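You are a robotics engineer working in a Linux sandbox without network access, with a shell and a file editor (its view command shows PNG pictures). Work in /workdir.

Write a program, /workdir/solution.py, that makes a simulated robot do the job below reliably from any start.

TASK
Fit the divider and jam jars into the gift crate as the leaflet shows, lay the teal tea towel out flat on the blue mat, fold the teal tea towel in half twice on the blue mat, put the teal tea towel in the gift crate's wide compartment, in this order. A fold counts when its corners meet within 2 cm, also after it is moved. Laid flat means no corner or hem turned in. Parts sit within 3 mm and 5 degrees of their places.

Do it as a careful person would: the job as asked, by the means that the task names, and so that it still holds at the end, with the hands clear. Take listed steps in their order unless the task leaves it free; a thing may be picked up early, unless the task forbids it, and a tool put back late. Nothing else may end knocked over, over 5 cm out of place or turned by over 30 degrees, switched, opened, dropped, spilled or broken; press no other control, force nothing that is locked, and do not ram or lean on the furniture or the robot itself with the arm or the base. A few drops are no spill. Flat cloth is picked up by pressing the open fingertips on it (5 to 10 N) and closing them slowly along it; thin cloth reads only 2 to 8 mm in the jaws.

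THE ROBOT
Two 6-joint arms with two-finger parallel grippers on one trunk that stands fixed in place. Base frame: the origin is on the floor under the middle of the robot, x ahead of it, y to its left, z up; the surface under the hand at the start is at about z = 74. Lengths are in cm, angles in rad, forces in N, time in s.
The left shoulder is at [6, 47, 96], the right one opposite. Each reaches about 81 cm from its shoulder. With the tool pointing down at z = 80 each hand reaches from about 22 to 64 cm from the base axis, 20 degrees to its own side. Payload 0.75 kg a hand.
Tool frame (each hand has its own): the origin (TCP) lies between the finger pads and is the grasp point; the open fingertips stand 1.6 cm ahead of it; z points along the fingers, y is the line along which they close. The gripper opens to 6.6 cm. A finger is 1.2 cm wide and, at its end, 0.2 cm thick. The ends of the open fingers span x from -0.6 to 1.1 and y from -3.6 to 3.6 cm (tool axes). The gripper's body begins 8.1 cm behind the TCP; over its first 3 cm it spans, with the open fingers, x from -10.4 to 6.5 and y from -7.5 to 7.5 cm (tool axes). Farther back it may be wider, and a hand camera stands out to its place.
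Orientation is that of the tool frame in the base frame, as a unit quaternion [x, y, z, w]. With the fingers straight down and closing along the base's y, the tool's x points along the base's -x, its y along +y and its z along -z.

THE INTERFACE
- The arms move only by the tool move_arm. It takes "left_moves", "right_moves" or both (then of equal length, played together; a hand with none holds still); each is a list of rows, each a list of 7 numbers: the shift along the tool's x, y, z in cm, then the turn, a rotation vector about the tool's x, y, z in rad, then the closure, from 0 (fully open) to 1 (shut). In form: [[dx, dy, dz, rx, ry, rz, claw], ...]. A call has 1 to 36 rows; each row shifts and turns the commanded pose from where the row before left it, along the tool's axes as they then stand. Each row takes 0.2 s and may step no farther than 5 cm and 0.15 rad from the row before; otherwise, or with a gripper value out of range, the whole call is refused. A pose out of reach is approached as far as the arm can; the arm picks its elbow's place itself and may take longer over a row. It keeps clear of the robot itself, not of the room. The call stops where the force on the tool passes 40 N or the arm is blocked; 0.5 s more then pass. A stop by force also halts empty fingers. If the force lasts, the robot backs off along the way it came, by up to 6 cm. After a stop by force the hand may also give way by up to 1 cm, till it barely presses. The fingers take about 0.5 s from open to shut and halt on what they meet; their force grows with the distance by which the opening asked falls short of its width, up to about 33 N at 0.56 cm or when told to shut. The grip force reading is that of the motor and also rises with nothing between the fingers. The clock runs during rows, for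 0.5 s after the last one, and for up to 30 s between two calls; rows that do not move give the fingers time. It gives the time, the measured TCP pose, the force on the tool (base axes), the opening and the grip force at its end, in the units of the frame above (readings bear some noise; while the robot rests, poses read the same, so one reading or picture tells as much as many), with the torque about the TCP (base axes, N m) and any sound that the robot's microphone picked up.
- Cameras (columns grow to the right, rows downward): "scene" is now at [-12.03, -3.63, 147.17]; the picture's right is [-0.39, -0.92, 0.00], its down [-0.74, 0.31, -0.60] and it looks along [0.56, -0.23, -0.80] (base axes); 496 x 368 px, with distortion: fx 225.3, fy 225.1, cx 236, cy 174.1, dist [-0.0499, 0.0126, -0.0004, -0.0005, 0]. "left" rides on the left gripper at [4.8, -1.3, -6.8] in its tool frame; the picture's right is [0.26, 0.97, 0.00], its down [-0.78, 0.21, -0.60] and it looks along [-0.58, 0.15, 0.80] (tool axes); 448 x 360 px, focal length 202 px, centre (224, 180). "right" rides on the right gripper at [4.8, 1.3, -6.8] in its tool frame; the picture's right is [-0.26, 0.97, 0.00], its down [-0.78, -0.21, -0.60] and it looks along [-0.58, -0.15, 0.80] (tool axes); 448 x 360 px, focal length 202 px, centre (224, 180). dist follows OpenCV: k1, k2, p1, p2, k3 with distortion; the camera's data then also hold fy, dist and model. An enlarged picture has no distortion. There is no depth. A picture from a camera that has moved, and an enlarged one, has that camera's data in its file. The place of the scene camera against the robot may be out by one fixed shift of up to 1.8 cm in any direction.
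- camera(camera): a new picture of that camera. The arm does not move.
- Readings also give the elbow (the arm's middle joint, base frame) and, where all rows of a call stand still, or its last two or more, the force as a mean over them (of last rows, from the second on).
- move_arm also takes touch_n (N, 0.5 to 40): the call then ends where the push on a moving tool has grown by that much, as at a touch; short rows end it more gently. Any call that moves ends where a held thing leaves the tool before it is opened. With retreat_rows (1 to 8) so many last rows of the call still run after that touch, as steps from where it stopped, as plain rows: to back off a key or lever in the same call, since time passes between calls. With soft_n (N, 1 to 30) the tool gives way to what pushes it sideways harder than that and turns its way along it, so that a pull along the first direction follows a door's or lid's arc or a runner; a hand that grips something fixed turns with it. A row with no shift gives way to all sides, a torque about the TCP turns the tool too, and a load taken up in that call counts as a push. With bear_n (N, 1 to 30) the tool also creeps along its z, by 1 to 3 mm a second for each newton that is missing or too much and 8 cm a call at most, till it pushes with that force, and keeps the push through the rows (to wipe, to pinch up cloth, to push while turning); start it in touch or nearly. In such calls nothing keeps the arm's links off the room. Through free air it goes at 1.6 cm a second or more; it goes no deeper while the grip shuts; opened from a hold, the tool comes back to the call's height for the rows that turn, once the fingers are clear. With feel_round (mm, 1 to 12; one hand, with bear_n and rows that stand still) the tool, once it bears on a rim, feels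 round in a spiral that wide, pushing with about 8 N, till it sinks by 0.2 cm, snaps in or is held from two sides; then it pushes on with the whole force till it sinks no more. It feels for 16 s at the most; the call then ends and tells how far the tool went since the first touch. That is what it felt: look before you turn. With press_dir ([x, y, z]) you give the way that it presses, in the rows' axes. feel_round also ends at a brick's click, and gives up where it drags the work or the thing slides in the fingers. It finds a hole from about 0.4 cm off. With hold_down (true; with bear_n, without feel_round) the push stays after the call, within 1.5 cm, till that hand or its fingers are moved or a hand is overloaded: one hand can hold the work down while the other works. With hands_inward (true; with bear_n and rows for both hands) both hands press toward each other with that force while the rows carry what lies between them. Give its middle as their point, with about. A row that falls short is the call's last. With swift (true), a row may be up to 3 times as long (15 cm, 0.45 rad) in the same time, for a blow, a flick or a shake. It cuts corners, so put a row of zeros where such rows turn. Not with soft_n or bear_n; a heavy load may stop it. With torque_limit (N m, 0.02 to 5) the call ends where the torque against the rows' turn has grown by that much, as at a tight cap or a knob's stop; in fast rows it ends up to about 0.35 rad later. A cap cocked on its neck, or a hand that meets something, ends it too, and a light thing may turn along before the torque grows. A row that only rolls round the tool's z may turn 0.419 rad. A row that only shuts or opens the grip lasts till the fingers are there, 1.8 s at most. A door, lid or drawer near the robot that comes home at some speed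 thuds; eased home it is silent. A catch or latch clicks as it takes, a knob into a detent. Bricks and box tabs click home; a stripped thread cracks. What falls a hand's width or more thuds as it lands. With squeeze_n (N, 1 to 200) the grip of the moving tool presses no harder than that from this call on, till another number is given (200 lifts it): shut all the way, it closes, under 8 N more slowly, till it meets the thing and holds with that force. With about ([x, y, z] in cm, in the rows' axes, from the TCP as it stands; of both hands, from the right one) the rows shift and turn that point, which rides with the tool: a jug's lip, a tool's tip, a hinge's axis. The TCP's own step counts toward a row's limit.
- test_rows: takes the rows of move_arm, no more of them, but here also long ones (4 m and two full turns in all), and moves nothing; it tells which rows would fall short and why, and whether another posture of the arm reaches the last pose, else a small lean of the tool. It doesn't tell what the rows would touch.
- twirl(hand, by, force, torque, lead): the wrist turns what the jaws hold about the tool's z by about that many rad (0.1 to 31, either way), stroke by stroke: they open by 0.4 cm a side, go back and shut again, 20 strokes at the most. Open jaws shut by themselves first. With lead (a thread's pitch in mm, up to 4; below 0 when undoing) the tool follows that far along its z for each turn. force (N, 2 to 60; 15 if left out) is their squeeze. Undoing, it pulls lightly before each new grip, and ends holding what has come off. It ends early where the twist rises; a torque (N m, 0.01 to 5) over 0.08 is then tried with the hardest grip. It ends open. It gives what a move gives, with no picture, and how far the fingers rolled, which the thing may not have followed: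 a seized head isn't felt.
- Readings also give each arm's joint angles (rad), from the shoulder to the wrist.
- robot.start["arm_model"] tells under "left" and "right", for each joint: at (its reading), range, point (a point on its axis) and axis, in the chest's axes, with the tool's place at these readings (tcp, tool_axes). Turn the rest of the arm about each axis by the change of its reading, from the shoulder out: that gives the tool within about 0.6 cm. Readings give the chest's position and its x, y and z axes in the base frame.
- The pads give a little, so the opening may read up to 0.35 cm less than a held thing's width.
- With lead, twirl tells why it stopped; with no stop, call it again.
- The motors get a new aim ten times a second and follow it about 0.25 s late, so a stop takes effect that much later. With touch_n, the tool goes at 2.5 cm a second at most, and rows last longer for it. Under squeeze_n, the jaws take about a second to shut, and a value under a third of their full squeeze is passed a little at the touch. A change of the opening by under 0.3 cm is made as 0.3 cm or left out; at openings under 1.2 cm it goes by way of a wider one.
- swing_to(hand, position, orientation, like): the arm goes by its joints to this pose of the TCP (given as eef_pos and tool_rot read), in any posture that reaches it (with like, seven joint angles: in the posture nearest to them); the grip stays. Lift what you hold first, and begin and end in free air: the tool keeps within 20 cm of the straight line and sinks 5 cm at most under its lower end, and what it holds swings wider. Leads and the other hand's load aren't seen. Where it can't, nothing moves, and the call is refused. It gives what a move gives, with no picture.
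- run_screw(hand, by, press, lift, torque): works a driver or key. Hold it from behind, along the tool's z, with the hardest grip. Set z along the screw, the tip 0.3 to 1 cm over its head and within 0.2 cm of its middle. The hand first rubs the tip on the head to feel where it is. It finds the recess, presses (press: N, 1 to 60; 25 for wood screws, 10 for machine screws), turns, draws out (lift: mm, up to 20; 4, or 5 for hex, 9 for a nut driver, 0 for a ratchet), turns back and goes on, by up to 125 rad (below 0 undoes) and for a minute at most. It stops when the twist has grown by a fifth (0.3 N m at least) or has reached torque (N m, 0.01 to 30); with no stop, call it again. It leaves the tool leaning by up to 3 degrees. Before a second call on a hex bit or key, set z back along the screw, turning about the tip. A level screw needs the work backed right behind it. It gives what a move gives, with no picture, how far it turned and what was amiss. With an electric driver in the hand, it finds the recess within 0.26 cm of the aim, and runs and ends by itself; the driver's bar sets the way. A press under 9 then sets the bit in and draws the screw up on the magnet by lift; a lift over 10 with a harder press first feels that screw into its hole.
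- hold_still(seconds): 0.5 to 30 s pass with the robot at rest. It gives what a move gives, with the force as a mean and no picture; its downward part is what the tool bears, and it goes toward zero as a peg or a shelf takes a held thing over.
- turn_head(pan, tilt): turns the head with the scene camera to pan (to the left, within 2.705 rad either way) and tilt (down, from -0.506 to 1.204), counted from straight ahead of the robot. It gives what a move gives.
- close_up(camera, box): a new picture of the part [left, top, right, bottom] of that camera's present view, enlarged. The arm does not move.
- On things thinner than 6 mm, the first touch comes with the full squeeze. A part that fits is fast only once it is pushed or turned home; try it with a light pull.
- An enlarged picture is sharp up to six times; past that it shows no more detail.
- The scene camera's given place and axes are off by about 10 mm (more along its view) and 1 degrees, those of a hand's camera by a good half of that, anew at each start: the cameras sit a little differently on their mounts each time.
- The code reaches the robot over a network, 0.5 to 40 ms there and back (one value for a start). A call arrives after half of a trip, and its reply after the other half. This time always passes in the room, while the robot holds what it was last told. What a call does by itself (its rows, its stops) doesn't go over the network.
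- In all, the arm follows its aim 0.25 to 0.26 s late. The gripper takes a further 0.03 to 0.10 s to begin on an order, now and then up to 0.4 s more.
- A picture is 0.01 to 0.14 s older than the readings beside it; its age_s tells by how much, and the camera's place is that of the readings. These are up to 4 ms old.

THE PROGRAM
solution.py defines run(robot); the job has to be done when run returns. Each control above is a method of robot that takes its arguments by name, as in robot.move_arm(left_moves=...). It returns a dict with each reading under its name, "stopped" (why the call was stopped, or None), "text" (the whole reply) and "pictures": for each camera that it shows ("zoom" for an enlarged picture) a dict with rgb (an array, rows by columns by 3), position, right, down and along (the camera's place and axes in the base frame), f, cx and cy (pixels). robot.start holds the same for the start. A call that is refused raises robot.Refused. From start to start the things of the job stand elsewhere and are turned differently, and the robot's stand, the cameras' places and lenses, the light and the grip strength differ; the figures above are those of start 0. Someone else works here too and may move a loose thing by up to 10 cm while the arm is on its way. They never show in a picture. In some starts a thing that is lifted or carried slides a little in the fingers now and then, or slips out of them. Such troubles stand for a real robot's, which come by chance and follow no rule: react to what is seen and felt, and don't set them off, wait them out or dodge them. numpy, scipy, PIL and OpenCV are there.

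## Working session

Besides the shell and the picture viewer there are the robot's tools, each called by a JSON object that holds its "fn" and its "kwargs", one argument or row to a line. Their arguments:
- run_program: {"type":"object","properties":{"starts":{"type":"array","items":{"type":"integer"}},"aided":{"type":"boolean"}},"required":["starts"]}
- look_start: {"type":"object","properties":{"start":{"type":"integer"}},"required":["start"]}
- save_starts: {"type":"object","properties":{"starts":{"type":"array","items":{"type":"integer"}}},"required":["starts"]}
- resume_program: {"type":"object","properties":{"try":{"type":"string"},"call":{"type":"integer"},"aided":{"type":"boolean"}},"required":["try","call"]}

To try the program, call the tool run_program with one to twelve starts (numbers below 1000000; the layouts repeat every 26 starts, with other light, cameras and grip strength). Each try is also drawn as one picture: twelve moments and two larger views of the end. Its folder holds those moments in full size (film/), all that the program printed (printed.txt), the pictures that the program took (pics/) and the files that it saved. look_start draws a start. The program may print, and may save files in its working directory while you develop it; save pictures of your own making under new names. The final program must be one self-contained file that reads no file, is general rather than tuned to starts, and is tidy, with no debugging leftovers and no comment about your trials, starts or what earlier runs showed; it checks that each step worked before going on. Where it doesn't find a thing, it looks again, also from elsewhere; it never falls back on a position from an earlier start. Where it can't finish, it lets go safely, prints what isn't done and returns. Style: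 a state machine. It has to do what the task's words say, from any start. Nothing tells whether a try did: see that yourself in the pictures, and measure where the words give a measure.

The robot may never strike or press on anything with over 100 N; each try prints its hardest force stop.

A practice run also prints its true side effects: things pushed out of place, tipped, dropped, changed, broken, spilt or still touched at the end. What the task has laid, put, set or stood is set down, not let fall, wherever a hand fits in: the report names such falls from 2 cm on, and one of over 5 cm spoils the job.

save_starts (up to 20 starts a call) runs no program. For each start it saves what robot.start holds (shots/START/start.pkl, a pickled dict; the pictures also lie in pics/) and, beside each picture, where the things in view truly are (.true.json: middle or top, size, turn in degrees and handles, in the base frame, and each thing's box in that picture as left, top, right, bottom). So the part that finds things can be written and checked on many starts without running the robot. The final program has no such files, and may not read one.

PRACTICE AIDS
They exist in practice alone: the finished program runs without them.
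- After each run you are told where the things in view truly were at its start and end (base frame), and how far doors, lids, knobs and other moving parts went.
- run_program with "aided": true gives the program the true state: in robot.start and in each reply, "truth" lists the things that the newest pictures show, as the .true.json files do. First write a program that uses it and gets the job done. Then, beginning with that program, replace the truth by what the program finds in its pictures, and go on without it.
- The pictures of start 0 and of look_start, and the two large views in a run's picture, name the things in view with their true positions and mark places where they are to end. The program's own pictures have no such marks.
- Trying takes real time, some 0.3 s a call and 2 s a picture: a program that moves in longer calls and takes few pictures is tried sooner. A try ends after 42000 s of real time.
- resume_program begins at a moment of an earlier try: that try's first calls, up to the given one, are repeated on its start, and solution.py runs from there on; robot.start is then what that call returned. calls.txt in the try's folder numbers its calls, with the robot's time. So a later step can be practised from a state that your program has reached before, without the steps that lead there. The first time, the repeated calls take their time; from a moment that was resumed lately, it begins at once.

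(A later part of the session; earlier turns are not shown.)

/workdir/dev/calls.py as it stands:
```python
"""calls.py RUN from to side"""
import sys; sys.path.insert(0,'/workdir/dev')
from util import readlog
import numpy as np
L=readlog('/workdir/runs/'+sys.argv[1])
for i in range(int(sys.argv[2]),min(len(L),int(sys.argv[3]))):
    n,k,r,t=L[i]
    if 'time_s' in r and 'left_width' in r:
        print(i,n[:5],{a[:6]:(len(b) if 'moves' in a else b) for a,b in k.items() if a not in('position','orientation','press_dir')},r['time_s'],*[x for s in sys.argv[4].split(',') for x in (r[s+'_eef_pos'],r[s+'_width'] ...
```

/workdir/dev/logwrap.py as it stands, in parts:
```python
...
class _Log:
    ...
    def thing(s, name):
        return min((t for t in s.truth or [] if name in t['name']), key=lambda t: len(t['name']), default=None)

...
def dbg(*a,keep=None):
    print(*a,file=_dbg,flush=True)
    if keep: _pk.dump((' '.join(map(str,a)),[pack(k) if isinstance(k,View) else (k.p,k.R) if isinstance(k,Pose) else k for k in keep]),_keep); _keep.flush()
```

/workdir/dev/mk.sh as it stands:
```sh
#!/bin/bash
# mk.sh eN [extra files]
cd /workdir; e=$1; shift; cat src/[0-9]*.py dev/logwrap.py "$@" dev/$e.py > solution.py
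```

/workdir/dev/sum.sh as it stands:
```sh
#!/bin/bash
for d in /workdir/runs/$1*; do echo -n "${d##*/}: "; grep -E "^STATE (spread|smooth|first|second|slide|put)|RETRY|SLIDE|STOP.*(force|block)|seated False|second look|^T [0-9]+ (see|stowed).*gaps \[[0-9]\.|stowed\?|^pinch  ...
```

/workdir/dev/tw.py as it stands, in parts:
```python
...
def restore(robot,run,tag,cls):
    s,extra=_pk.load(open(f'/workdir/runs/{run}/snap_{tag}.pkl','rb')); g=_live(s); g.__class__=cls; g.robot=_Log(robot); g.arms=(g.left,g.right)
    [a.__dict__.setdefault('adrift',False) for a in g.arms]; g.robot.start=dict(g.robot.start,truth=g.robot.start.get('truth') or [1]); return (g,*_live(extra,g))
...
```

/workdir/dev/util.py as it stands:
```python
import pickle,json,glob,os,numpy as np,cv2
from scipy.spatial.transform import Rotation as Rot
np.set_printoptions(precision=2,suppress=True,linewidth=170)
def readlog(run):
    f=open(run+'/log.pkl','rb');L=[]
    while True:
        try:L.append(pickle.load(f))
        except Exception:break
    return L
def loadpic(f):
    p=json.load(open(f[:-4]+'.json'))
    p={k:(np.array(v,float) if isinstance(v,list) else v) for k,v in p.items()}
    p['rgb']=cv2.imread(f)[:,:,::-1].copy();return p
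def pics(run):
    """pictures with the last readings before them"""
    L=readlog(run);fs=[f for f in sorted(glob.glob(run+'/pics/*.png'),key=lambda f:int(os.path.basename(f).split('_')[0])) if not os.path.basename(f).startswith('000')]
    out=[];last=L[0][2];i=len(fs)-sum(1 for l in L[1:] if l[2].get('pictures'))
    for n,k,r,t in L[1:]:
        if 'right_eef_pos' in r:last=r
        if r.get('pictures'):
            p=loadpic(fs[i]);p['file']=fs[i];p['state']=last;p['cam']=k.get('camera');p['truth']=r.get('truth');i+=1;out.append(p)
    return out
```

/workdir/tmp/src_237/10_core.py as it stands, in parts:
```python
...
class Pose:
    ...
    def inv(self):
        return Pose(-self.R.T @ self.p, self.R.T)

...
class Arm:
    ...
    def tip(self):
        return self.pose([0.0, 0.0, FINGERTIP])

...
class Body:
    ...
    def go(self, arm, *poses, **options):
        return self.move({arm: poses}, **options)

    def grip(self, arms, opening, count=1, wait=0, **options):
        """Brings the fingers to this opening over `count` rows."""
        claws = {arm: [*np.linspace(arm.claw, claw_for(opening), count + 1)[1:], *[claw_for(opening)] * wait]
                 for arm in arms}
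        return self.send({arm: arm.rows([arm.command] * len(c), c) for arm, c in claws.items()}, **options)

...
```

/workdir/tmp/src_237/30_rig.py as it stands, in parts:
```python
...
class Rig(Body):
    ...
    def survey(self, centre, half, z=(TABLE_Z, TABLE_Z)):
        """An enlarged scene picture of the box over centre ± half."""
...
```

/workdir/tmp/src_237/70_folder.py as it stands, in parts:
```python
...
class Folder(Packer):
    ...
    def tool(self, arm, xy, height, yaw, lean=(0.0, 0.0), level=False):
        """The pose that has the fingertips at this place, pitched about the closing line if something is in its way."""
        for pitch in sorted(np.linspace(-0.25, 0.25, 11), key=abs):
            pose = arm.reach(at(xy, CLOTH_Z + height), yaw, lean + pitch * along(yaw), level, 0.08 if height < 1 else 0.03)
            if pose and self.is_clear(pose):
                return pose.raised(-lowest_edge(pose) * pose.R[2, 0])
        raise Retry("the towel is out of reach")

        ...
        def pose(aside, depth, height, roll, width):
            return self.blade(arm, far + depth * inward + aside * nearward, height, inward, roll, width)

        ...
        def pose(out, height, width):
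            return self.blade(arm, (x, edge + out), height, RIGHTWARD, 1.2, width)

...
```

{"fn": "run_program", "kwargs": {
  "starts": [33,39,40,42,43,44,45,46,47,49,50,51],
  "aided": true
}}

```text
start 33: the program ran to its end; ended at 573 s after 390 calls; force stops 0; side effects: none; picture: runs/238_start33/film.png
truly, at the start (base frame, cm): crate divider middle [53.8, -39.8, 77.0], turned -86.0 degrees; strawberry jam jar middle [59.1, -51.3, 78.0], turned -86.0 degrees; quince jam jar middle [63.0, -44.5, 78.0], turned -86.0 degrees; gooseberry jam jar middle [50.2, -51.9, 78.0], turned -86.0 degrees; rhubarb jam jar middle [45.4, -45.7, 78.0], turned -86.0 degrees; blackberry jam jar middle [54.2, -45.1, 78.0], turned -86.0 degrees; teal tea towel middle [40.3, 27.7, 75.4], its own corners [[51.6, 13.1, 74.1], [61.3, 27.3, 74.1], [20.9, 25.6, 74.1], [29.0, 16.1, 74.1]], 37% lying open; blue mat top [45.0, 3.0, 74.0], turned -90.0 degrees; gift crate's wide compartment top [54.2, -45.9, 74.6], turned -86.0 degrees; gift crate middle [54.0, -42.3, 76.1], turned -86.0 degrees; jam gift leaflet middle [82.2, -11.8, 87.3], turned -87.0 degrees
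truly, at the end (base frame, cm): crate divider middle [53.3, -34.6, 77.0], turned -86.0 degrees; strawberry jam jar middle [42.4, -32.0, 78.0], turned -86.0 degrees; quince jam jar middle [47.8, -31.3, 78.0], turned -86.0 degrees; gooseberry jam jar middle [53.0, -31.2, 78.0], turned -86.0 degrees; rhubarb jam jar middle [58.5, -30.7, 78.0], turned -86.0 degrees; blackberry jam jar middle [63.8, -30.2, 78.0], turned -85.0 degrees; teal tea towel middle [53.1, -45.7, 74.9], its own corners [[41.9, -38.9, 75.2], [41.5, -38.7, 75.0], [41.7, -39.0, 74.9], [41.6, -38.9, 74.7]], 26% lying open; blue mat top [45.0, 3.0, 74.0], turned -90.0 degrees; gift crate's wide compartment top [54.2, -45.7, 74.6], turned -86.0 degrees; gift crate middle [53.9, -42.2, 76.1], turned -86.0 degrees
spread: the towel is out of reach
Done.

start 39: the program ran to its end; ended at 526 s after 348 calls; force stops 0; side effects: none; picture: runs/238_start39/film.png
truly, at the start (base frame, cm): crate divider middle [54.7, -46.2, 77.0], turned -107.0 degrees; strawberry jam jar middle [55.6, -58.8, 78.0], turned -107.0 degrees; quince jam jar middle [61.6, -53.9, 78.0], turned -107.0 degrees; gooseberry jam jar middle [47.0, -56.2, 78.0], turned -107.0 degrees; rhubarb jam jar middle [44.8, -48.7, 78.0], turned -107.0 degrees; blackberry jam jar middle [53.2, -51.3, 78.0], turned -107.0 degrees; teal tea towel middle [46.6, 18.7, 75.5], its own corners [[54.0, 2.1, 74.1], [66.9, 13.4, 74.1], [27.3, 21.6, 74.1], [33.4, 10.0, 74.1]], 37% lying open; blue mat top [45.0, -7.0, 74.0], turned -90.0 degrees; gift crate's wide compartment top [53.0, -52.0, 74.6], turned -107.0 degrees; gift crate middle [54.0, -48.6, 76.1], turned -107.0 degrees
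truly, at the end (base frame, cm): crate divider middle [56.5, -41.2, 77.0], turned -107.0 degrees; strawberry jam jar middle [47.3, -34.7, 78.0], turned -107.0 degrees; quince jam jar middle [52.4, -36.2, 78.0], turned -107.0 degrees; gooseberry jam jar middle [57.5, -37.9, 78.0], turned -107.0 degrees; rhubarb jam jar middle [62.5, -39.5, 78.0], turned -107.0 degrees; blackberry jam jar middle [67.5, -40.9, 78.0], turned -107.0 degrees; teal tea towel middle [52.8, -52.1, 75.1], its own corners [[61.4, -62.4, 75.2], [61.6, -62.3, 75.0], [61.4, -62.1, 74.8], [61.3, -62.1, 74.7]], 26% lying open; blue mat top [45.0, -7.0, 74.0], turned -90.0 degrees; gift crate's wide compartment top [53.1, -51.9, 74.6], turned -107.0 degrees; gift crate middle [54.2, -48.5, 76.1], turned -107.0 degrees
Done.

start 40: the program ran to its end; ended at 537 s after 369 calls; force stops 0; side effects: none; picture: runs/238_start40/film.png
truly, at the start (base frame, cm): crate divider middle [44.6, -43.8, 77.0], turned -80.0 degrees; strawberry jam jar middle [51.0, -54.7, 78.0], turned -80.0 degrees; quince jam jar middle [54.1, -47.6, 78.0], turned -80.0 degrees; gooseberry jam jar middle [42.1, -56.2, 78.0], turned -80.0 degrees; rhubarb jam jar middle [36.8, -50.5, 78.0], turned -80.0 degrees; blackberry jam jar middle [45.5, -49.1, 78.0], turned -80.0 degrees; teal tea towel middle [41.7, 20.7, 75.5], its own corners [[52.9, 6.2, 74.1], [62.7, 20.2, 74.1], [22.3, 18.9, 74.1], [30.9, 9.3, 74.1]], 37% lying open; blue mat top [45.0, -7.0, 74.0], turned -90.0 degrees; gift crate's wide compartment top [45.6, -49.8, 74.6], turned -80.0 degrees; gift crate middle [45.0, -46.3, 76.1], turned -80.0 degrees
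truly, at the end (base frame, cm): crate divider middle [43.6, -38.5, 77.0], turned -80.0 degrees; strawberry jam jar middle [32.7, -36.6, 78.0], turned -80.0 degrees; quince jam jar middle [37.8, -35.8, 78.0], turned -81.0 degrees; gooseberry jam jar middle [43.2, -34.8, 78.0], turned -80.0 degrees; rhubarb jam jar middle [48.4, -34.0, 78.0], turned -80.0 degrees; blackberry jam jar middle [53.5, -32.9, 78.0], turned -80.0 degrees; teal tea towel middle [45.0, -49.5, 75.1], its own corners [[33.2, -44.1, 75.2], [32.7, -44.0, 75.1], [33.3, -43.6, 74.8], [33.5, -43.3, 74.7]], 25% lying open; blue mat top [45.0, -7.0, 74.0], turned -90.0 degrees; gift crate's wide compartment top [45.6, -49.4, 74.6], turned -80.0 degrees; gift crate middle [45.0, -45.8, 76.1], turned -80.0 degrees
Done.

start 42: the program ran to its end; ended at 576 s after 381 calls; force stops 0; side effects: none; picture: runs/238_start42/film.png
truly, at the start (base frame, cm): crate divider middle [47.0, -41.7, 77.0], turned -99.0 degrees; strawberry jam jar middle [49.7, -54.1, 78.0], turned -99.0 degrees; quince jam jar middle [54.9, -48.3, 78.0], turned -99.0 degrees; gooseberry jam jar middle [40.8, -52.7, 78.0], turned -99.0 degrees; rhubarb jam jar middle [37.5, -45.7, 78.0], turned -99.0 degrees; blackberry jam jar middle [46.2, -47.0, 78.0], turned -99.0 degrees; teal tea towel middle [42.2, 23.7, 75.5], its own corners [[54.1, 9.9, 74.1], [63.2, 24.4, 74.1], [23.0, 20.7, 74.1], [32.5, 12.0, 74.1]], 37% lying open; blue mat top [40.0, -2.0, 74.0], turned -90.0 degrees; gift crate's wide compartment top [46.1, -47.7, 74.6], turned -99.0 degrees; gift crate middle [46.6, -44.2, 76.1], turned -99.0 degrees
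truly, at the end (base frame, cm): crate divider middle [47.7, -36.6, 77.0], turned -99.0 degrees; strawberry jam jar middle [38.0, -31.6, 78.0], turned -98.0 degrees; quince jam jar middle [43.2, -32.3, 78.0], turned -98.0 degrees; gooseberry jam jar middle [48.3, -33.0, 78.0], turned -99.0 degrees; rhubarb jam jar middle [53.7, -33.7, 78.0], turned -98.0 degrees; blackberry jam jar middle [59.0, -34.5, 78.0], turned -99.0 degrees; teal tea towel middle [46.9, -48.4, 75.2], its own corners [[57.2, -56.1, 76.9], [57.4, -56.1, 76.8], [55.3, -53.4, 74.8], [56.8, -56.4, 74.7]], 26% lying open; blue mat top [40.0, -2.0, 74.0], turned -90.0 degrees; gift crate's wide compartment top [46.2, -47.6, 74.6], turned -99.0 degrees; gift crate middle [46.7, -44.0, 76.1], turned -99.0 degrees
put_away: the fingers missed a layer of the towel
Done.

start 43: the program ran to its end; ended at 530 s after 367 calls; force stops 0; side effects: none; picture: runs/238_start43/film.png
truly, at the start (base frame, cm): crate divider middle [43.0, -48.0, 77.0], turned -90.0 degrees; strawberry jam jar middle [47.5, -59.8, 78.0], turned -90.0 degrees; quince jam jar middle [51.8, -53.3, 78.0], turned -90.0 degrees; gooseberry jam jar middle [38.5, -59.8, 78.0], turned -90.0 degrees; rhubarb jam jar middle [34.2, -53.3, 78.0], turned -90.0 degrees; blackberry jam jar middle [43.0, -53.3, 78.0], turned -90.0 degrees; teal tea towel middle [42.7, 16.1, 75.4], its own corners [[50.3, -0.6, 74.1], [63.0, 10.9, 74.1], [23.4, 18.5, 74.1], [29.5, 7.2, 74.1]], 37% lying open; blue mat top [45.0, -7.0, 74.0], turned -90.0 degrees; gift crate's wide compartment top [43.0, -54.1, 74.6], turned -90.0 degrees; gift crate middle [43.0, -50.5, 76.1], turned -90.0 degrees
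truly, at the end (base frame, cm): crate divider middle [42.8, -42.5, 77.0], turned -90.0 degrees; strawberry jam jar middle [32.2, -38.9, 78.0], turned -90.0 degrees; quince jam jar middle [37.6, -38.8, 78.0], turned -90.0 degrees; gooseberry jam jar middle [42.9, -38.9, 78.0], turned -90.0 degrees; rhubarb jam jar middle [48.3, -38.7, 78.0], turned -89.0 degrees; blackberry jam jar middle [53.4, -38.8, 78.0], turned -89.0 degrees; teal tea towel middle [42.7, -53.1, 75.1], its own corners [[32.0, -45.2, 75.3], [31.8, -45.1, 75.1], [31.7, -46.1, 74.8], [32.1, -45.7, 74.7]], 26% lying open; blue mat top [45.0, -7.0, 74.0], turned -90.0 degrees; gift crate's wide compartment top [42.9, -53.6, 74.6], turned -90.0 degrees; gift crate middle [42.9, -50.0, 76.1], turned -90.0 degrees
Done.

start 44: the program ran to its end; ended at 522 s after 350 calls; force stops 0; side effects: none; picture: runs/238_start44/film.png
truly, at the start (base frame, cm): crate divider middle [49.2, -42.7, 77.0], turned -95.0 degrees; strawberry jam jar middle [52.7, -54.8, 78.0], turned -95.0 degrees; quince jam jar middle [57.5, -48.7, 78.0], turned -95.0 degrees; gooseberry jam jar middle [43.7, -54.1, 78.0], turned -95.0 degrees; rhubarb jam jar middle [40.0, -47.3, 78.0], turned -95.0 degrees; blackberry jam jar middle [48.8, -48.0, 78.0], turned -95.0 degrees; teal tea towel middle [46.9, 21.2, 75.5], its own corners [[58.9, 7.4, 74.1], [67.8, 22.0, 74.1], [27.6, 18.2, 74.1], [37.3, 9.4, 74.1]], 37% lying open; blue mat top [45.0, -7.0, 74.0], turned -90.0 degrees; gift crate's wide compartment top [48.7, -48.8, 74.6], turned -95.0 degrees; gift crate middle [49.0, -45.2, 76.1], turned -95.0 degrees
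truly, at the end (base frame, cm): crate divider middle [49.3, -37.5, 77.0], turned -94.0 degrees; strawberry jam jar middle [39.2, -33.2, 78.0], turned -95.0 degrees; quince jam jar middle [44.5, -33.6, 78.0], turned -94.0 degrees; gooseberry jam jar middle [49.7, -33.9, 78.0], turned -94.0 degrees; rhubarb jam jar middle [54.9, -34.2, 78.0], turned -94.0 degrees; blackberry jam jar middle [60.1, -34.7, 78.0], turned -94.0 degrees; teal tea towel middle [48.9, -48.6, 75.0], its own corners [[59.4, -57.2, 75.3], [60.2, -57.2, 75.0], [58.7, -56.7, 74.9], [58.5, -56.5, 74.7]], 26% lying open; blue mat top [45.0, -7.0, 74.0], turned -90.0 degrees; gift crate's wide compartment top [48.6, -48.6, 74.6], turned -94.0 degrees; gift crate middle [48.9, -45.0, 76.1], turned -94.0 degrees
Done.

start 45: the program ran to its end; ended at 632 s after 419 calls; force stops 0; side effects: none; picture: runs/238_start45/film.png
truly, at the start (base frame, cm): crate divider middle [48.2, -49.8, 77.0], turned 139.0 degrees; strawberry jam jar middle [36.3, -45.6, 78.0], turned 139.0 degrees; quince jam jar middle [38.4, -53.1, 78.0], turned 139.0 degrees; gooseberry jam jar middle [42.2, -38.7, 78.0], turned 139.0 degrees; rhubarb jam jar middle [49.9, -39.7, 78.0], turned 139.0 degrees; blackberry jam jar middle [44.2, -46.4, 78.0], turned 139.0 degrees; teal tea towel middle [44.9, 22.9, 75.5], its own corners [[51.4, 5.9, 74.1], [64.9, 16.4, 74.1], [25.8, 26.8, 74.1], [31.7, 15.2, 74.1]], 37% lying open; blue mat top [45.0, -7.0, 74.0], turned -90.0 degrees; gift crate's wide compartment top [43.6, -45.9, 74.6], turned 139.0 degrees; gift crate middle [46.3, -48.2, 76.1], turned 139.0 degrees
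truly, at the end (base frame, cm): crate divider middle [52.7, -53.5, 77.0], turned 139.0 degrees; strawberry jam jar middle [62.4, -47.9, 78.0], turned 144.0 degrees; quince jam jar middle [58.9, -51.9, 78.0], turned 139.0 degrees; gooseberry jam jar middle [55.4, -55.8, 78.0], turned 143.0 degrees; rhubarb jam jar middle [51.9, -59.8, 78.0], turned 139.0 degrees; blackberry jam jar middle [48.3, -63.8, 78.0], turned 142.0 degrees; teal tea towel middle [43.9, -46.3, 75.0], its own corners [[31.0, -49.7, 75.2], [30.7, -49.5, 75.1], [30.9, -49.0, 74.8], [30.9, -48.8, 74.7]], 26% lying open; blue mat top [45.0, -7.0, 74.0], turned -90.0 degrees; gift crate's wide compartment top [44.2, -46.2, 74.6], turned 139.0 degrees; gift crate middle [46.9, -48.5, 76.1], turned 139.0 degrees
place_jars: a part slipped out of the fingers
Done.

start 46: the program ran to its end; ended at 515 s after 347 calls; force stops 0; side effects: none; picture: runs/238_start46/film.png
truly, at the start (base frame, cm): crate divider middle [46.2, -43.5, 77.0], turned -104.0 degrees; strawberry jam jar middle [47.7, -56.0, 78.0], turned -104.0 degrees; quince jam jar middle [53.4, -50.8, 78.0], turned -104.0 degrees; gooseberry jam jar middle [39.0, -53.8, 78.0], turned -104.0 degrees; rhubarb jam jar middle [36.4, -46.5, 78.0], turned -104.0 degrees; blackberry jam jar middle [44.9, -48.6, 78.0], turned -104.0 degrees; teal tea towel middle [41.5, 23.2, 75.5], its own corners [[53.9, 9.8, 74.1], [62.4, 24.6, 74.1], [22.3, 19.5, 74.1], [32.1, 11.0, 74.1]], 37% lying open; blue mat top [40.0, -7.0, 74.0], turned -90.0 degrees; gift crate's wide compartment top [44.7, -49.4, 74.6], turned -104.0 degrees; gift crate middle [45.6, -45.9, 76.1], turned -104.0 degrees
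truly, at the end (base frame, cm): crate divider middle [47.6, -38.5, 77.0], turned -104.0 degrees; strawberry jam jar middle [38.3, -32.3, 78.0], turned -104.0 degrees; quince jam jar middle [43.4, -33.7, 78.0], turned -104.0 degrees; gooseberry jam jar middle [48.7, -35.1, 78.0], turned -104.0 degrees; rhubarb jam jar middle [53.8, -36.4, 78.0], turned -104.0 degrees; blackberry jam jar middle [59.0, -37.5, 78.0], turned -104.0 degrees; teal tea towel middle [45.1, -49.6, 75.0], its own corners [[54.2, -59.3, 75.1], [54.6, -59.4, 74.8], [53.4, -59.5, 74.8], [53.5, -59.4, 74.7]], 26% lying open; blue mat top [40.0, -7.0, 74.0], turned -90.0 degrees; gift crate's wide compartment top [45.0, -49.2, 74.6], turned -104.0 degrees; gift crate middle [45.8, -45.8, 76.1], turned -104.0 degrees
Done.

start 47: the program ran to its end; ended at 377 s after 285 calls; force stops 0; side effects: jc towel is still touched; picture: runs/238_start47/film.png
truly, at the start (base frame, cm): crate divider middle [43.0, -38.0, 77.0], turned -90.0 degrees; strawberry jam jar middle [47.5, -49.8, 78.0], turned -90.0 degrees; quince jam jar middle [51.8, -43.3, 78.0], turned -90.0 degrees; gooseberry jam jar middle [38.5, -49.8, 78.0], turned -90.0 degrees; rhubarb jam jar middle [34.2, -43.3, 78.0], turned -90.0 degrees; blackberry jam jar middle [43.0, -43.3, 78.0], turned -90.0 degrees; teal tea towel middle [45.4, 29.4, 75.5], its own corners [[58.3, 16.5, 74.1], [66.2, 31.7, 74.1], [26.4, 24.9, 74.1], [36.3, 16.7, 74.1]], 37% lying open; blue mat top [45.0, 3.0, 74.0], turned -90.0 degrees; gift crate's wide compartment top [43.0, -44.1, 74.6], turned -90.0 degrees; gift crate middle [43.0, -40.5, 76.1], turned -90.0 degrees
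truly, at the end (base frame, cm): crate divider middle [42.7, -32.6, 77.0], turned -90.0 degrees; strawberry jam jar middle [32.2, -29.1, 78.0], turned -89.0 degrees; quince jam jar middle [37.5, -28.9, 78.0], turned -89.0 degrees; gooseberry jam jar middle [42.7, -29.0, 78.0], turned -90.0 degrees; rhubarb jam jar middle [48.0, -28.8, 78.0], turned -90.0 degrees; blackberry jam jar middle [53.4, -28.9, 78.0], turned -90.0 degrees; teal tea towel middle [29.8, 49.7, 81.6], its own corners [[32.5, 58.5, 104.6], [30.4, 64.5, 75.9], [27.4, 24.4, 74.1], [49.9, 48.6, 74.1]], 46% lying open; blue mat top [45.0, 3.0, 74.0], turned -90.0 degrees; gift crate's wide compartment top [42.9, -43.7, 74.6], turned -90.0 degrees; gift crate middle [42.8, -40.1, 76.1], turned -90.0 degrees
spread: no two corners of the towel are within reach
spread: no two corners of the towel are within reach
spread: no two corners of the towel are within reach
spread: no two corners of the towel are within reach
spread: no two corners of the towel are within reach
spread: no two corners of the towel are within reach
Not done: lay the towel out flat, fold the towel, fold the towel again, put the towel in the crate

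start 49: the program ran to its end; ended at 567 s after 367 calls; force stops 0; side effects: none; picture: runs/238_start49/film.png
truly, at the start (base frame, cm): crate divider middle [44.0, -45.0, 77.0], turned -161.0 degrees; strawberry jam jar middle [34.3, -53.1, 78.0], turned -161.0 degrees; quince jam jar middle [41.8, -55.0, 78.0], turned -161.0 degrees; gooseberry jam jar middle [31.3, -44.6, 78.0], turned -161.0 degrees; rhubarb jam jar middle [36.1, -38.4, 78.0], turned -161.0 degrees; blackberry jam jar middle [39.0, -46.7, 78.0], turned -161.0 degrees; teal tea towel middle [42.6, 23.1, 75.5], its own corners [[54.6, 9.4, 74.1], [63.5, 24.1, 74.1], [23.3, 19.9, 74.1], [32.6, 11.1, 74.1]], 37% lying open; blue mat top [45.0, -7.0, 74.0], turned -90.0 degrees; gift crate's wide compartment top [38.2, -47.0, 74.6], turned -161.0 degrees; gift crate middle [41.6, -45.8, 76.1], turned -161.0 degrees
truly, at the end (base frame, cm): crate divider middle [49.3, -43.3, 77.0], turned -161.0 degrees; strawberry jam jar middle [49.2, -32.1, 78.0], turned -161.0 degrees; quince jam jar middle [50.9, -37.3, 78.0], turned -161.0 degrees; gooseberry jam jar middle [52.7, -42.2, 78.0], turned -159.0 degrees; rhubarb jam jar middle [54.4, -47.4, 78.0], turned -162.0 degrees; blackberry jam jar middle [56.0, -52.3, 78.0], turned -161.0 degrees; teal tea towel middle [38.4, -48.5, 75.1], its own corners [[36.4, -61.1, 75.2], [36.2, -61.3, 75.0], [35.8, -61.6, 74.8], [35.3, -61.5, 74.7]], 26% lying open; blue mat top [45.0, -7.0, 74.0], turned -90.0 degrees; gift crate's wide compartment top [38.7, -47.0, 74.6], turned -161.0 degrees; gift crate middle [42.0, -45.9, 76.1], turned -161.0 degrees
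place_jars: a part slipped out of the fingers
Done.

start 50: the program ran to its end; ended at 582 s after 377 calls; force stops 0; side effects: none; picture: runs/238_start50/film.png
truly, at the start (base frame, cm): crate divider middle [42.5, -45.4, 77.0], turned 170.0 degrees; strawberry jam jar middle [30.1, -47.9, 78.0], turned 170.0 degrees; quince jam jar middle [35.7, -53.2, 78.0], turned 170.0 degrees; gooseberry jam jar middle [31.6, -39.0, 78.0], turned 170.0 degrees; rhubarb jam jar middle [38.7, -35.9, 78.0], turned 170.0 degrees; blackberry jam jar middle [37.2, -44.5, 78.0], turned 170.0 degrees; teal tea towel middle [44.4, 20.1, 75.5], its own corners [[58.6, 8.6, 74.1], [65.0, 24.5, 74.1], [26.1, 13.7, 74.1], [36.8, 6.8, 74.1]], 37% lying open; blue mat top [45.0, -7.0, 74.0], turned -90.0 degrees; gift crate middle [40.0, -45.0, 76.1], turned 170.0 degrees
truly, at the end (base frame, cm): crate divider middle [47.8, -46.6, 77.0], turned 170.0 degrees; strawberry jam jar middle [53.1, -36.8, 78.0], turned 174.0 degrees; quince jam jar middle [52.0, -42.1, 78.0], turned 170.0 degrees; gooseberry jam jar middle [51.3, -47.3, 78.0], turned 170.0 degrees; rhubarb jam jar middle [50.4, -52.6, 78.0], turned 170.0 degrees; blackberry jam jar middle [49.3, -57.7, 78.0], turned 170.0 degrees; teal tea towel middle [37.2, -45.8, 75.2], its own corners [[28.7, -55.6, 74.8], [29.0, -55.9, 74.7], [30.8, -56.7, 74.7], [27.5, -54.5, 74.7]], 26% lying open; blue mat top [45.0, -7.0, 74.0], turned -90.0 degrees; gift crate's wide compartment top [36.7, -44.7, 74.6], turned 170.0 degrees; gift crate middle [40.2, -45.3, 76.1], turned 170.0 degrees
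put_away: the fingers missed a layer of the towel
Done.

start 51: the program ran to its end; ended at 550 s after 368 calls; force stops 0; side effects: none; picture: runs/238_start51/film.png
truly, at the start (base frame, cm): crate divider middle [42.4, -44.3, 77.0], turned -66.0 degrees; strawberry jam jar middle [51.3, -53.2, 78.0], turned -66.0 degrees; quince jam jar middle [52.6, -45.5, 78.0], turned -66.0 degrees; gooseberry jam jar middle [43.1, -56.9, 78.0], turned -66.0 degrees; rhubarb jam jar middle [36.5, -52.8, 78.0], turned -66.0 degrees; blackberry jam jar middle [44.6, -49.2, 78.0], turned -66.0 degrees; teal tea towel middle [43.6, 19.4, 75.5], its own corners [[57.0, 7.0, 74.1], [64.3, 22.5, 74.1], [24.9, 14.0, 74.1], [35.2, 6.5, 74.1]], 37% lying open; blue mat top [45.0, -7.0, 74.0], turned -90.0 degrees; gift crate's wide compartment top [44.9, -49.8, 74.6], turned -66.0 degrees; gift crate middle [43.4, -46.6, 76.1], turned -66.0 degrees
truly, at the end (base frame, cm): crate divider middle [40.2, -39.6, 77.0], turned -65.0 degrees; strawberry jam jar middle [29.1, -40.7, 78.0], turned -66.0 degrees; quince jam jar middle [33.8, -38.4, 78.0], turned -65.0 degrees; gooseberry jam jar middle [38.7, -36.4, 78.0], turned -65.0 degrees; rhubarb jam jar middle [43.5, -34.0, 78.0], turned -65.0 degrees; blackberry jam jar middle [48.3, -31.9, 78.0], turned -65.0 degrees; teal tea towel middle [45.3, -49.6, 75.0], its own corners [[32.4, -48.3, 75.8], [31.8, -48.2, 75.0], [32.3, -47.6, 74.8], [32.3, -47.3, 74.7]], 26% lying open; blue mat top [45.0, -7.0, 74.0], turned -90.0 degrees; gift crate's wide compartment top [44.7, -49.7, 74.6], turned -65.0 degrees; gift crate middle [43.3, -46.4, 76.1], turned -65.0 degrees
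Done.
```

```bash
cd /workdir && bash dev/sum.sh 238 | cut -c1-260
```

```text
238_start33: spread 216;spread 227;RETRY spread the towel is out of reach;spread 239;smooth 271;first_fold 284;[0.2,0.7];second_fold 304;w0.22;[0.5,0.7,1.2,0.5,0.5,0.8];slide_back 334;[0.6,0.6,1.2,0.6,0.7,0.8];put_away 344;w0.4;stowed? 145 0.0 0.018;END [0.5,0
238_start39: spread 199;spread 210;first_fold 242;[0.2,0.2];second_fold 262;w0.28;[0.7,0.3,0.9,0.6,0.8,0.6];slide_back 292;[0.6,0.2,0.9,0.6,0.7,0.7];put_away 302;w0.4;stowed? 165 0.0 0.039;END [0.3,0.1,0.6,0.3,0.5,0.5]; jarF=1
238_start40: spread 220;spread 231;first_fold 263;[0.2,0.4];second_fold 283;w0.3;[0.5,0.5,0.5,0.9,0.5,0.7];slide_back 313;[0.5,0.4,0.5,0.9,0.5,0.8];put_away 323;w0.42;stowed? 155 0.0 0.065;END [0.5,0.4,1.0,0.8,0.6,1.1]; jarF=4
238_start42: spread 198;spread 209;first_fold 241;[0.1,0.3];second_fold 262;w0.29;[0.3,0.3,0.6,0.7,0.5,0.6];slide_back 292;[0.2,0.3,0.6,0.5,0.5,0.6];put_away 302;w0.32;RETRY put_away the fingers missed a layer of the towel;[0.2,4.4,2.2,3.6,3.6,2.0];put_away 33
238_start43: spread 220;spread 231;first_fold 263;[0.3,0.3];second_fold 283;w0.24;[0.5,0.2,1.3,1.0,1.1,1.2];slide_back 311;[0.5,0.2,1.2,1.0,1.1,1.1];put_away 321;w0.38;stowed? 145 0.0 0.040;END [0.3,0.6,0.8,1.0,1.1,0.8]; jarF=4
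238_start44: spread 211;spread 222;first_fold 254;[0.1,0.4];second_fold 274;w0.29;[0.6,0.4,1.0,1.5,1.1,1.2];put_away 304;w0.43;stowed? 164 0.0 0.033;END [0.9,0.3,1.3,1.6,0.9,1.9]; jarF=3
238_start45: seated False [-7.91 -0.3   6.96];RETRY place_jars a part slipped out of the fingers;spread 269;spread 280;first_fold 312;[0.3,0.3];second_fold 333;w0.38;[0.2,0.2,0.8,0.8,0.8,0.8];slide_back 363;[0.2,0.2,0.8,0.8,0.8,0.8];put_away 373;w0.42;stowed? 
238_start46: spread 198;spread 209;first_fold 241;[0.2,0.4];second_fold 261;w0.23;[0.6,0.5,0.7,1.3,0.9,0.9];slide_back 291;[0.7,0.4,0.7,1.3,0.8,1.0];put_away 301;w0.46;stowed? 172 0.0 0.030;END [0.5,0.2,0.8,1.2,0.9,1.1]; jarF=1
238_start47: spread 212;spread 223;spread 255;spread 266;RETRY spread no two corners of the towel are within reach;spread 269;RETRY spread no two corners of the towel are within reach;spread 272;RETRY spread no two corners of the towel are within reach;spread 
238_start49: RETRY place_jars a part slipped out of the fingers;spread 218;spread 229;first_fold 261;[0.2,0.4];second_fold 281;w0.38;[0.4,0.4,0.6,0.4,0.4,0.3];slide_back 311;[0.5,0.4,0.6,0.5,0.4,0.4];put_away 321;w0.43;stowed? 185 0.0 0.024;END [0.3,0.5,1.3,0.
238_start50: spread 192;spread 203;first_fold 235;[0.2,0.4];second_fold 255;w0.27;[0.4,0.4,0.6,0.7,0.5,0.5];slide_back 285;[0.4,0.4,0.6,0.7,0.6,0.5];put_away 295;w0.34;RETRY put_away the fingers missed a layer of the towel;[0.5,3.8,1.8,1.6,2.0,2.3];put_away 32
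238_start51: spread 206;spread 217;smooth 249;first_fold 262;[0.5,0.3];second_fold 282;w0.32;[2.1,0.3,2.1,0.9,1.9,0.8];slide_back 312;[1.4,0.4,1.5,0.9,1.3,0.7];put_away 322;w0.42;stowed? 169 0.0 0.047;END [1.0,0.3,1.5,0.8,1.2,1.1]; jarF=2
```

```bash
cd /workdir; for s in 42 50; do echo == $s; grep -a -n "STATE put_away" runs/238_start$s/dbg.txt; grep -a -A22 -m1 "STATE slide_back" runs/238_start$s/dbg.txt | cut -c1-230 | sed -E 's/array//g; s/ +/ /g'; done; echo == 47; grep -a -A30 -m1 "STATE spread 223" runs/238_start47/dbg.txt | cut -c1-230 | sed -E 's/array//g; s/ +/ /g'
```

```text
== 42
171:STATE put_away 302
192:STATE put_away 335
STATE slide_back 292
SNAP 292 call 292
 strayed 0.0
pinch left 1.51 [0.34 0.56 0.28] lean 0.00
 hand 
STATE check_towel 299
SNAP 299 call 299
T 302 see w 1.51 2.46 top 75.8 open 0.26 box [[47.3, 19.3, 74.4], [30.5, 18.8, 74.8], [31.2, -3.4, 74.1], [48.1, -3.2, 74.1]] [[31.7, -3.5, 74.5], [31.6, -3.7, 74.4], [31.4, -3.2, 74.3], [31.2, -3.4, 74.1]] gaps [0.2, 0.3, 0.6, 0.
 rect [38.43 7.76] 1.6 [22.97 16.91] flaw 0.33
 edges [16.5 16.4] [22.2 22.5] 0.3
 view
STATE put_away 302
SNAP 302 call 302
crate 0.97 [-0.01 -0.01 0. ]
 strayed 0.0
pinch right 6.0 [ 0.23 -0.15 -0.14] lean 0.25
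 hand 
 hand scooped
pinch pin [ 0.26 -0.32 0.52] margin 0.34
pinch 0.32 [36.47 0.34 74.89]
 hand shut
T 322 held w 0.0 0.32 top 77.8 open 0.26 box [[46.5, 20.5, 74.5], [29.8, 18.4, 74.8], [32.1, -3.4, 74.1], [49.0, -1.5, 74.3]] [[33.0, -2.5, 77.7], [33.0, -3.2, 76.7], [32.4, -2.9, 75.2], [32.1, -3.4, 74.1]] gaps [1.2, 1.2, 3.8, 1.
 behind 0.69
== 50
166:STATE put_away 295
187:STATE put_away 328
STATE slide_back 285
SNAP 285 call 285
 strayed 0.0
pinch left 1.53 [0.05 0.24 0.37] lean 0.06
 hand 
STATE check_towel 292
SNAP 292 call 292
T 295 see w 1.53 2.52 top 75.7 open 0.26 box [[45.9, 16.6, 75.1], [29.0, 15.8, 75.0], [30.3, -6.6, 74.4], [47.3, -5.4, 74.1]] [[30.2, -6.3, 74.6], [30.3, -6.6, 74.4], [30.6, -6.0, 74.3], [30.5, -6.3, 74.1]] gaps [0.4, 0.4, 0.6, 0.
 rect [38.22 5.08] 1.63 [23.19 16.75] flaw 0.63
 edges [16.1 16.9] [22.7 22.5] 0.6
 view
STATE put_away 295
SNAP 295 call 295
crate 0.99 [-0.01 0.01 -0.02]
 strayed 0.0
pinch right 6.05 [ 0.56 -0.3 -0.01] lean 0.25
 hand 
 hand scooped
pinch pin [-0.14 -0.09 0.51] margin 0.31
pinch 0.34 [36.47 -2.43 75.12]
 hand shut
T 315 held w 0.0 0.34 top 78.0 open 0.25 box [[45.9, 16.4, 75.3], [29.0, 15.7, 75.1], [30.5, -6.6, 75.4], [45.3, -5.8, 74.1]] [[30.6, -6.3, 75.7], [30.5, -6.6, 75.4], [30.8, -6.0, 74.6], [30.5, -6.3, 74.1]] gaps [0.4, 0.7, 1.6, 1.
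 behind 0.78
== 47
STATE spread 223
SNAP 223 call 223
 test gap 12.4
 strayed 0.0
pinch right 0.23 [ 0.73 0.5 -0.15] lean 0.32
 hand 
pinch left 0.23 [ 0.59 -1.46 -0.06] lean 0.36
 hand 
T 239 hang w 0.17 0.23 top 106.6 open 0.13 box [[23.3, 23.1, 105.9], [21.0, 22.8, 76.9], [22.0, -21.6, 76.7], [25.8, -19.7, 103.4]] [[23.3, 22.4, 103.1], [21.0, 22.8, 76.9], [22.0, -21.6, 76.7], [25.8, -19.7, 103.4]] gaps []
T 241 laid w 0.17 0.23 top 77.0 open 0.94 [[54.8, 22.8, 74.0], [26.8, 23.5, 74.1], [27.0, -21.6, 74.1], [57.6, -19.9, 74.1]] gaps []
 hand 
 hand 
 hand 
 hand 
STATE check_towel 252
SNAP 252 call 252
T 255 see w 5.97 5.51 top 104.8 open 0.42 [[32.3, 60.7, 103.1], [27.1, 65.0, 76.2], [34.8, 26.3, 74.1], [46.7, 53.2, 68.3]] gaps []
 rect [33.72 44.84] 1.54 [31.74 18.47] flaw 5.68
 edges [11.1 14.8] [34.2 28.6] 5.7
 view
STATE spread 255
SNAP 255 call 255
 strayed 4.1
pinch left 1.51 [0.76 0.85 0.64] lean 0.00
 hand 
STATE check_towel 263
SNAP 263 call 263
T 266 see w 1.48 5.51 top 105.1 open 0.46 [[33.4, 56.1, 104.7], [27.7, 65.0, 76.1], [27.4, 23.1, 74.1], [50.6, 46.5, 74.1]] gaps []
 rect [31.04 43.55] 0.78 [33.26 23.75] flaw 11.52
 edges [ 9.3 16.3] [32.5 35.2] 11.5
 view
```

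```bash
cd /workdir && cat dev/tw.py | cut -c1-220 | head -62; ls dev | tr '\n' ' '
```

```text
def truth_towel(g):
    t=g.robot.thing('towel'); return t and np.array(t['own_corners'])
def dbg_towel(g,tag,pic=True):
    if not g.robot.start.get('truth'): return
    if pic: g.survey(*(((45,0),(25,35)) if g.right.tip[1]>-30 or g.right.width>1 else (g.crate.p[:2],(20,20))),(TABLE_Z,TABLE_Z+25*(tag in('hang',))))
    t=g.robot.thing('towel')
    if t: dbg('T',g.robot.n,tag,'w',g.left.width,g.right.width,'top',t['top_z'],'open',t['lies_open'],*(['box',t['corners']] if t['lies_open']<.33 else []),t['own_corners'],'gaps',gaps(t['own_corners']))
def gaps(c):
    return [g for g in (round(dist(c[i],c[j]),1) for i,j in((0,1),(2,3),(0,3),(1,2),(0,2),(1,3))) if g<15]
def dbg_cloth(g):
    C=g.cloth; P,size=C.rectangle()
    dbg('  rect',P.p[:2],round(P.yaw,2),size,'flaw %.2f'%C.flaw(P,size),keep=(C.top.astype(np.uint8),C.points[0,0],C.outline,truth_towel(g)))
def see2(g,tag):
    g.survey_towel(); dbg_towel(g,tag,False); snap(g,'see%d'%g.robot.n); dbg_cloth(g)
def boot(robot,cls):
    r=_Log(robot); g=cls(r); g.park(opening=6.6); g.aim_head(-0.05)
    for a in g.arms: g.calibrate(a); g.park(a)
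    g.recentre(); g.survey_crate(); return g
def see(g,tag):
    C=g.survey_towel(); dbg_towel(g,tag,False); snap(g,'see%d'%g.robot.n); oc=truth_towel(g)
    P,size=C.rectangle(); Q,_=C.rectangle(TOWEL)
    dbg('  rect',P.p[:2],round(P.yaw,2),size,'flaw %.2f %.2f'%(C.flaw(P,size),C.flaw(Q,TOWEL)),keep=(C.top.astype(np.uint8),C.points[0,0],C.outline,oc)); dbg('  view',keep=(_last[0],g.mat,C.points[[0,-1],[0,-1]],oc))
    name=lambda c:'' if oc is None else '%d/%.1f'%(np.argmin(np.linalg.norm(oc[:,:2]-c.p,axis=1)),np.linalg.norm(oc[:,:2]-c.p,axis=1).min())
    pairs=g.corner_pairs()
    dbg('  pairs',[('%.2f'%s,name(a),name(b)) for s,a,b in pairs[:3]])
    return pairs
def dbg_hand(g,arm,tag=''):
    if not g.robot.start.get('truth'): return
    v=g.survey(arm.tip[:2],(8,8),(TABLE_Z,arm.tip[2]+2)).rgb.astype(np.uint8)
    h=g.robot.close_up(camera=arm.side,box=[104,50,344,242])['pictures']['zoom']['rgb']
    dbg('  hand',tag,keep=(cv2.resize(v,(330,245)),cv2.resize(h,(305,245))))
def _plain(o):
    if isinstance(o,np.ndarray) or o is None or isinstance(o,(str,int,float,bool,np.generic)): return o
    if isinstance(o,(list,tuple)): return type(o)(map(_plain,o))
    if isinstance(o,dict): return {k:_plain(v) for k,v in o.items() if k!='pictures'}
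    return ('@obj',type(o).__name__,{k:('@arm',v.side) if k=='arm' else _plain(v) for k,v in o.__dict__.items() if k not in('robot','arms')})
def _live(o,g=None):
    if isinstance(o,tuple) and o and isinstance(o[0],str) and o[0]=='@arm': return getattr(g,o[1])
    if isinstance(o,tuple) and o and isinstance(o[0],str) and o[0]=='@obj':
        c=globals()[o[1]]; x=c.__new__(c); x.__dict__.update({k:_live(v,g) for k,v in o[2].items()}); return x
    if isinstance(o,(list,tuple)): return type(o)(_live(v,g) for v in o)
    if isinstance(o,dict): return {k:_live(v,g) for k,v in o.items()}
    return o
def snap(g,tag,*extra):
    c,g.cloth=g.cloth,None; _pk.dump((_plain(g),_plain(extra)),open(f'snap_{tag}.pkl','wb')); g.cloth=c; dbg('SNAP',tag,'call',g.robot.n)
def restore(robot,run,tag,cls):
    s,extra=_pk.load(open(f'/workdir/runs/{run}/snap_{tag}.pkl','rb')); g=_live(s); g.__class__=cls; g.robot=_Log(robot); g.arms=(g.left,g.right)
    [a.__dict__.setdefault('adrift',False) for a in g.arms]; g.robot.start=dict(g.robot.start,truth=g.robot.start.get('truth') or [1]); return (g,*_live(extra,g))
def variant():
    p='/workdir/tmp/variant'; n=int(open(p).read()); open(p,'w').write(str(n+1)); dbg('VARIANT',n); return n

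_last=[None]; _sv=Rig.survey
def _survey(s,*a,**k):
    v=_sv(s,*a,**k); _last[0]=v; return v
Rig.survey=_survey

def dbg_crate(g):
    v=g.survey(g.crate.p[:2],(18,18),(TABLE_Z,TABLE_Z+7)); dbg_towel(g,'stowed',False)
    R=g.right; c=g.crate([WIDE_X,0,0]); g.go(R,R.reach(at(c[:2]-[8,0],TABLE_Z+22),0,(-.3,0)),opening=6.6); h=g.look(R)
    dbg('  hand','crate',keep=(cv2.resize(v.rgb.astype(np.uint8),(330,245)),cv2.resize(h.rgb.astype(np.uint8),(305,245)))); dbg('  crateviews',keep=(v,h,g.crate))
    t=g.robot.thing('towel')
    if t: dbg('T local',g.crate.inv()(np.array(t['own_corners']+t['corners'])).round(1).tolist())
ba1.py ba2.py both.sh calls.py cat.py cl.py cl_old.py cl_old2.py core_old.py crop.py cv.py d1.py d2.py d3.py ds.sh dv.py e1.py e10.py e11.py e12.py e13.py e14.py e15.py e16.py e17.py e18.py e19.py e2.py e20.py e21.py e22.py e23.py e24.py e25.py e26.py e27.py e28.py e29.py e3.py e30.py e31.py e32.py e33.py e34.py e35.py e36.py e37.py e38.py e39.py e4.py e40.py e41.py e42.py e43.py e44.py e45.py e46.py e47.py e48.py e49.py e5.py e50.py e51.py e52.py e53.py e54.py e55.py e56.py e57.py e58.py e59.py e6.py e60.py e61.py e62.py e63.py e64.py e65.py e66.py e67.py e68.py e69.py e7.py e70.py e8.py e9.py ed.py exlib.py f2.sh f3.sh f4.py final.sh fr.py full.py g1.py g2.py g3.py hs.py hs2.py hv.py js.py jv.py k1.py kin0.py last.sh lay.py logwrap.py m.py m2.py mk.sh off.py p1.py p2.py r1.py res.py rib.py rp.py s.sh showlog.py sl.py sp.py sum.sh ts.sh tv.py tw.py txt.py u1.py u2.py u3.py u4.py u5.py u6.py util.py 
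```

```bash
cd /workdir && cat dev/hv.py; grep -a -c "  hand" runs/238_start47/dbg.txt; python3 dev/hv.py 238_start47 2 1 1:7; python3 dev/calls.py 238_start47 239 254 left | cut -c1-160
```

```text
"""hv.py RUNPREFIX [cols] [scale] [slice]: pictures kept by dbg_hand"""
exec(open('/workdir/dev/rp.py').read())
ims=[]
for run in sorted(glob.glob('/workdir/runs/%s'%(sys.argv[1]+'*'*('start' not in sys.argv[1])))):
    row=[]
    for tag,k in kept(run):
        if 'hand' not in tag: continue
        im=np.ascontiguousarray(np.hstack(k)); cv2.putText(im,run.split('start')[1]+' %d'%len(row)+tag[6:],(3,14),0,.5,(0,0,255),2); row.append(im)
    ims+=eval('row[%s]'%sys.argv[4]) if len(sys.argv)>4 else row
sheet(ims,int(sys.argv[2]) if len(sys.argv)>2 else 3,float(sys.argv[3]) if len(sys.argv)>3 else .7)
8
240 move_ {'right_': 34, 'left_m': 34} 338.2 [55.34, 22.24, 76.93] 0.17 32.9 [13.5, -5.4, 11.9]  
246 move_ {'right_': 19, 'left_m': 19, 'bear_n': 4} 342.6 [57.88, 21.85, 76.02] 6.0 0.7 [-23.1, 7.7, 8.0]  
247 swing {'hand': 'right'} 343.4 [57.94, 21.98, 76.0] 5.97 0.5 [-23.7, 7.8, 8.8]  
250 swing {'hand': 'left'} 344.3 [57.69, 21.86, 79.47] 5.97 0.1 [-4.7, 3.0, -6.4]  
253 move_ {'left_m': 18, 'right_': 18} 348.4 [30.88, 57.33, 105.74] 5.97 0.1 [-0.1, -0.3, -9.2]  
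```

View /workdir/tmp/m.png

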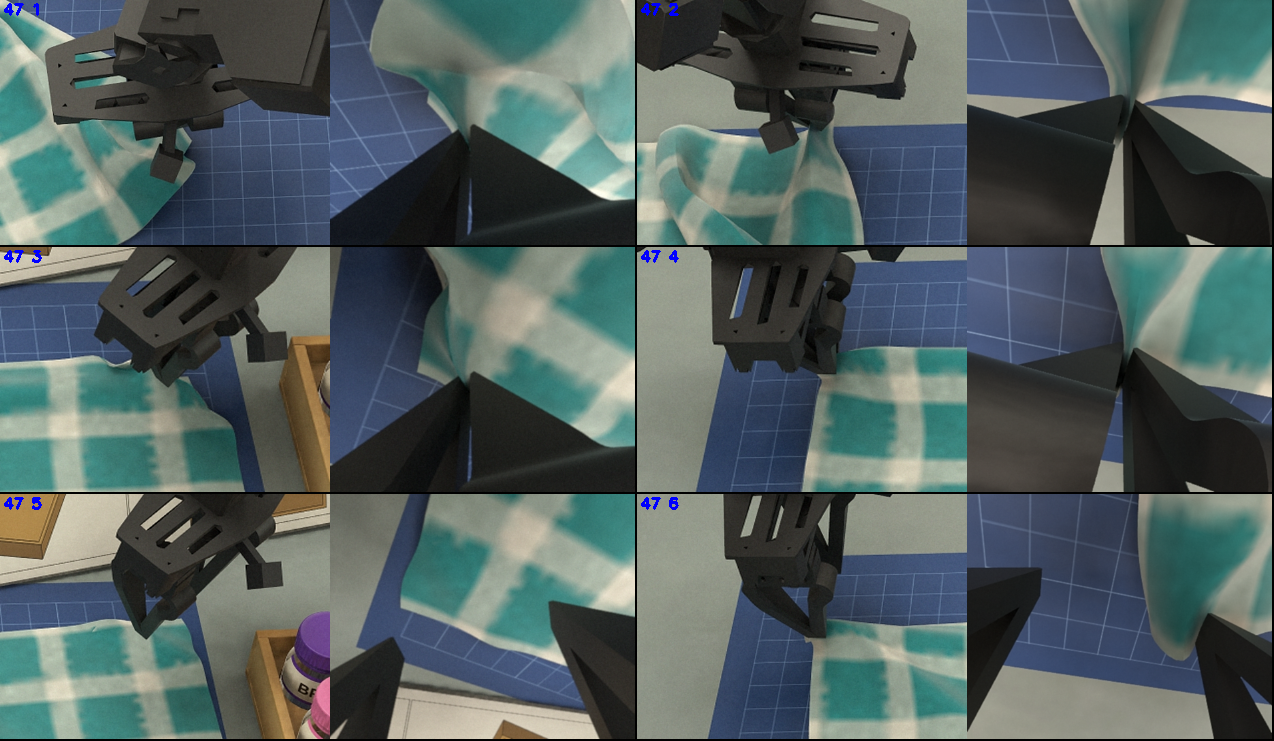

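```bash
cd /workdir && cat dev/u5.py | head -20; cat > dev/u7.py <<'EOF'
def run(robot):
    g,_=restore(robot,'238_start47','252',Job); L=g.left
    def T(tag):
        g.survey((45,10),(25,35),(74,90)); t=g.robot.thing('towel'); dbg('T',g.robot.n,tag,t['top_z'],t['own_corners'][0],L.pose.inv()(t['own_corners'][0]).round(1))
        v=g.survey(L.tip[:2],(5,5),(L.tip[2]-4,L.tip[2]+3)).rgb.astype(np.uint8); h=g.robot.camera(camera='left')['pictures']['left']['rgb']
        dbg('  hand',tag,keep=(cv2.resize(v,(330,245)),cv2.resize(h,(305,245))))
    T('start')
    g.go(L,g.tool(L,(48,20),14,L.yaw)); T('up')
    g.go(L,g.tool(L,(44,18),14,L.yaw-1.5)); T('turn')
    g.grip([L],0,count=3); g.grip([L],6,count=3); T('shut')
    r=lambda *v:[*v,0,0,0,L.claw]
    g.robot.move_arm(left_moves=[r(0,0,-8),r(0,0,8)]*3,swift=True); T('shake z')
    g.robot.move_arm(left_moves=[r(0,-8,0),r(0,8,0)]*3,swift=True); T('shake y')
EOF
bash dev/mk.sh u7 dev/tw.py
```

```text
def rel(g,tag):
    C=g.survey_towel(); dbg('REL',tag,truth_towel(g)[1],[(e[0],round(e[2],1)) for e in C.dog_ears()])
def peek(g,arm,p,inw):
    ims=[]
    for xy,z,yaw,lean in ((p+[0,0],3,0,(0,0)),(p+[1,4],1.5,-np.pi/2,(0,-.9))):
        g.go(arm,arm.reach(at(xy,TABLE_Z+z+4*abs(lean[1])),yaw,np.array(lean)),opening=6.6); v=g.look(arm); u=v.project(at(p,TABLE_Z))
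        ims.append(g.robot.close_up(camera=arm.side,box=[int(a) for a in (*np.maximum(u-(75,60),0),*np.minimum(u+(75,60),(447,359)))])['pictures']['zoom']['rgb'])
    dbg('  hand','peek',keep=(cv2.resize(ims[0],(330,245)),cv2.resize(ims[1],(305,245))))
def run(robot):
    A=open('/workdir/tmp/run').readline().split()[2:]
    g,_=last(robot,Job); g.note(robot.start); rel(g,'before')
    for a in A:
        if not g.cloth.dog_ears(): break
        p,inw,_=g.cloth.dog_ears()[0]; arm=g.left if inw[1]<0 else g.right
        kind,*v=eval(a)
        if kind=='l': peek(g,arm,p,inw); continue
        if kind=='w':
            s,sh=p+v[0],np.array(v[1]); g.stroke([{arm:g.tool(arm,s+t*sh,0,heading(s-arm.shoulder[:2]),level=True)} for t in np.linspace(0,1,v[3])],[1.5]*v[3],v[2])
        rel(g,a)
```

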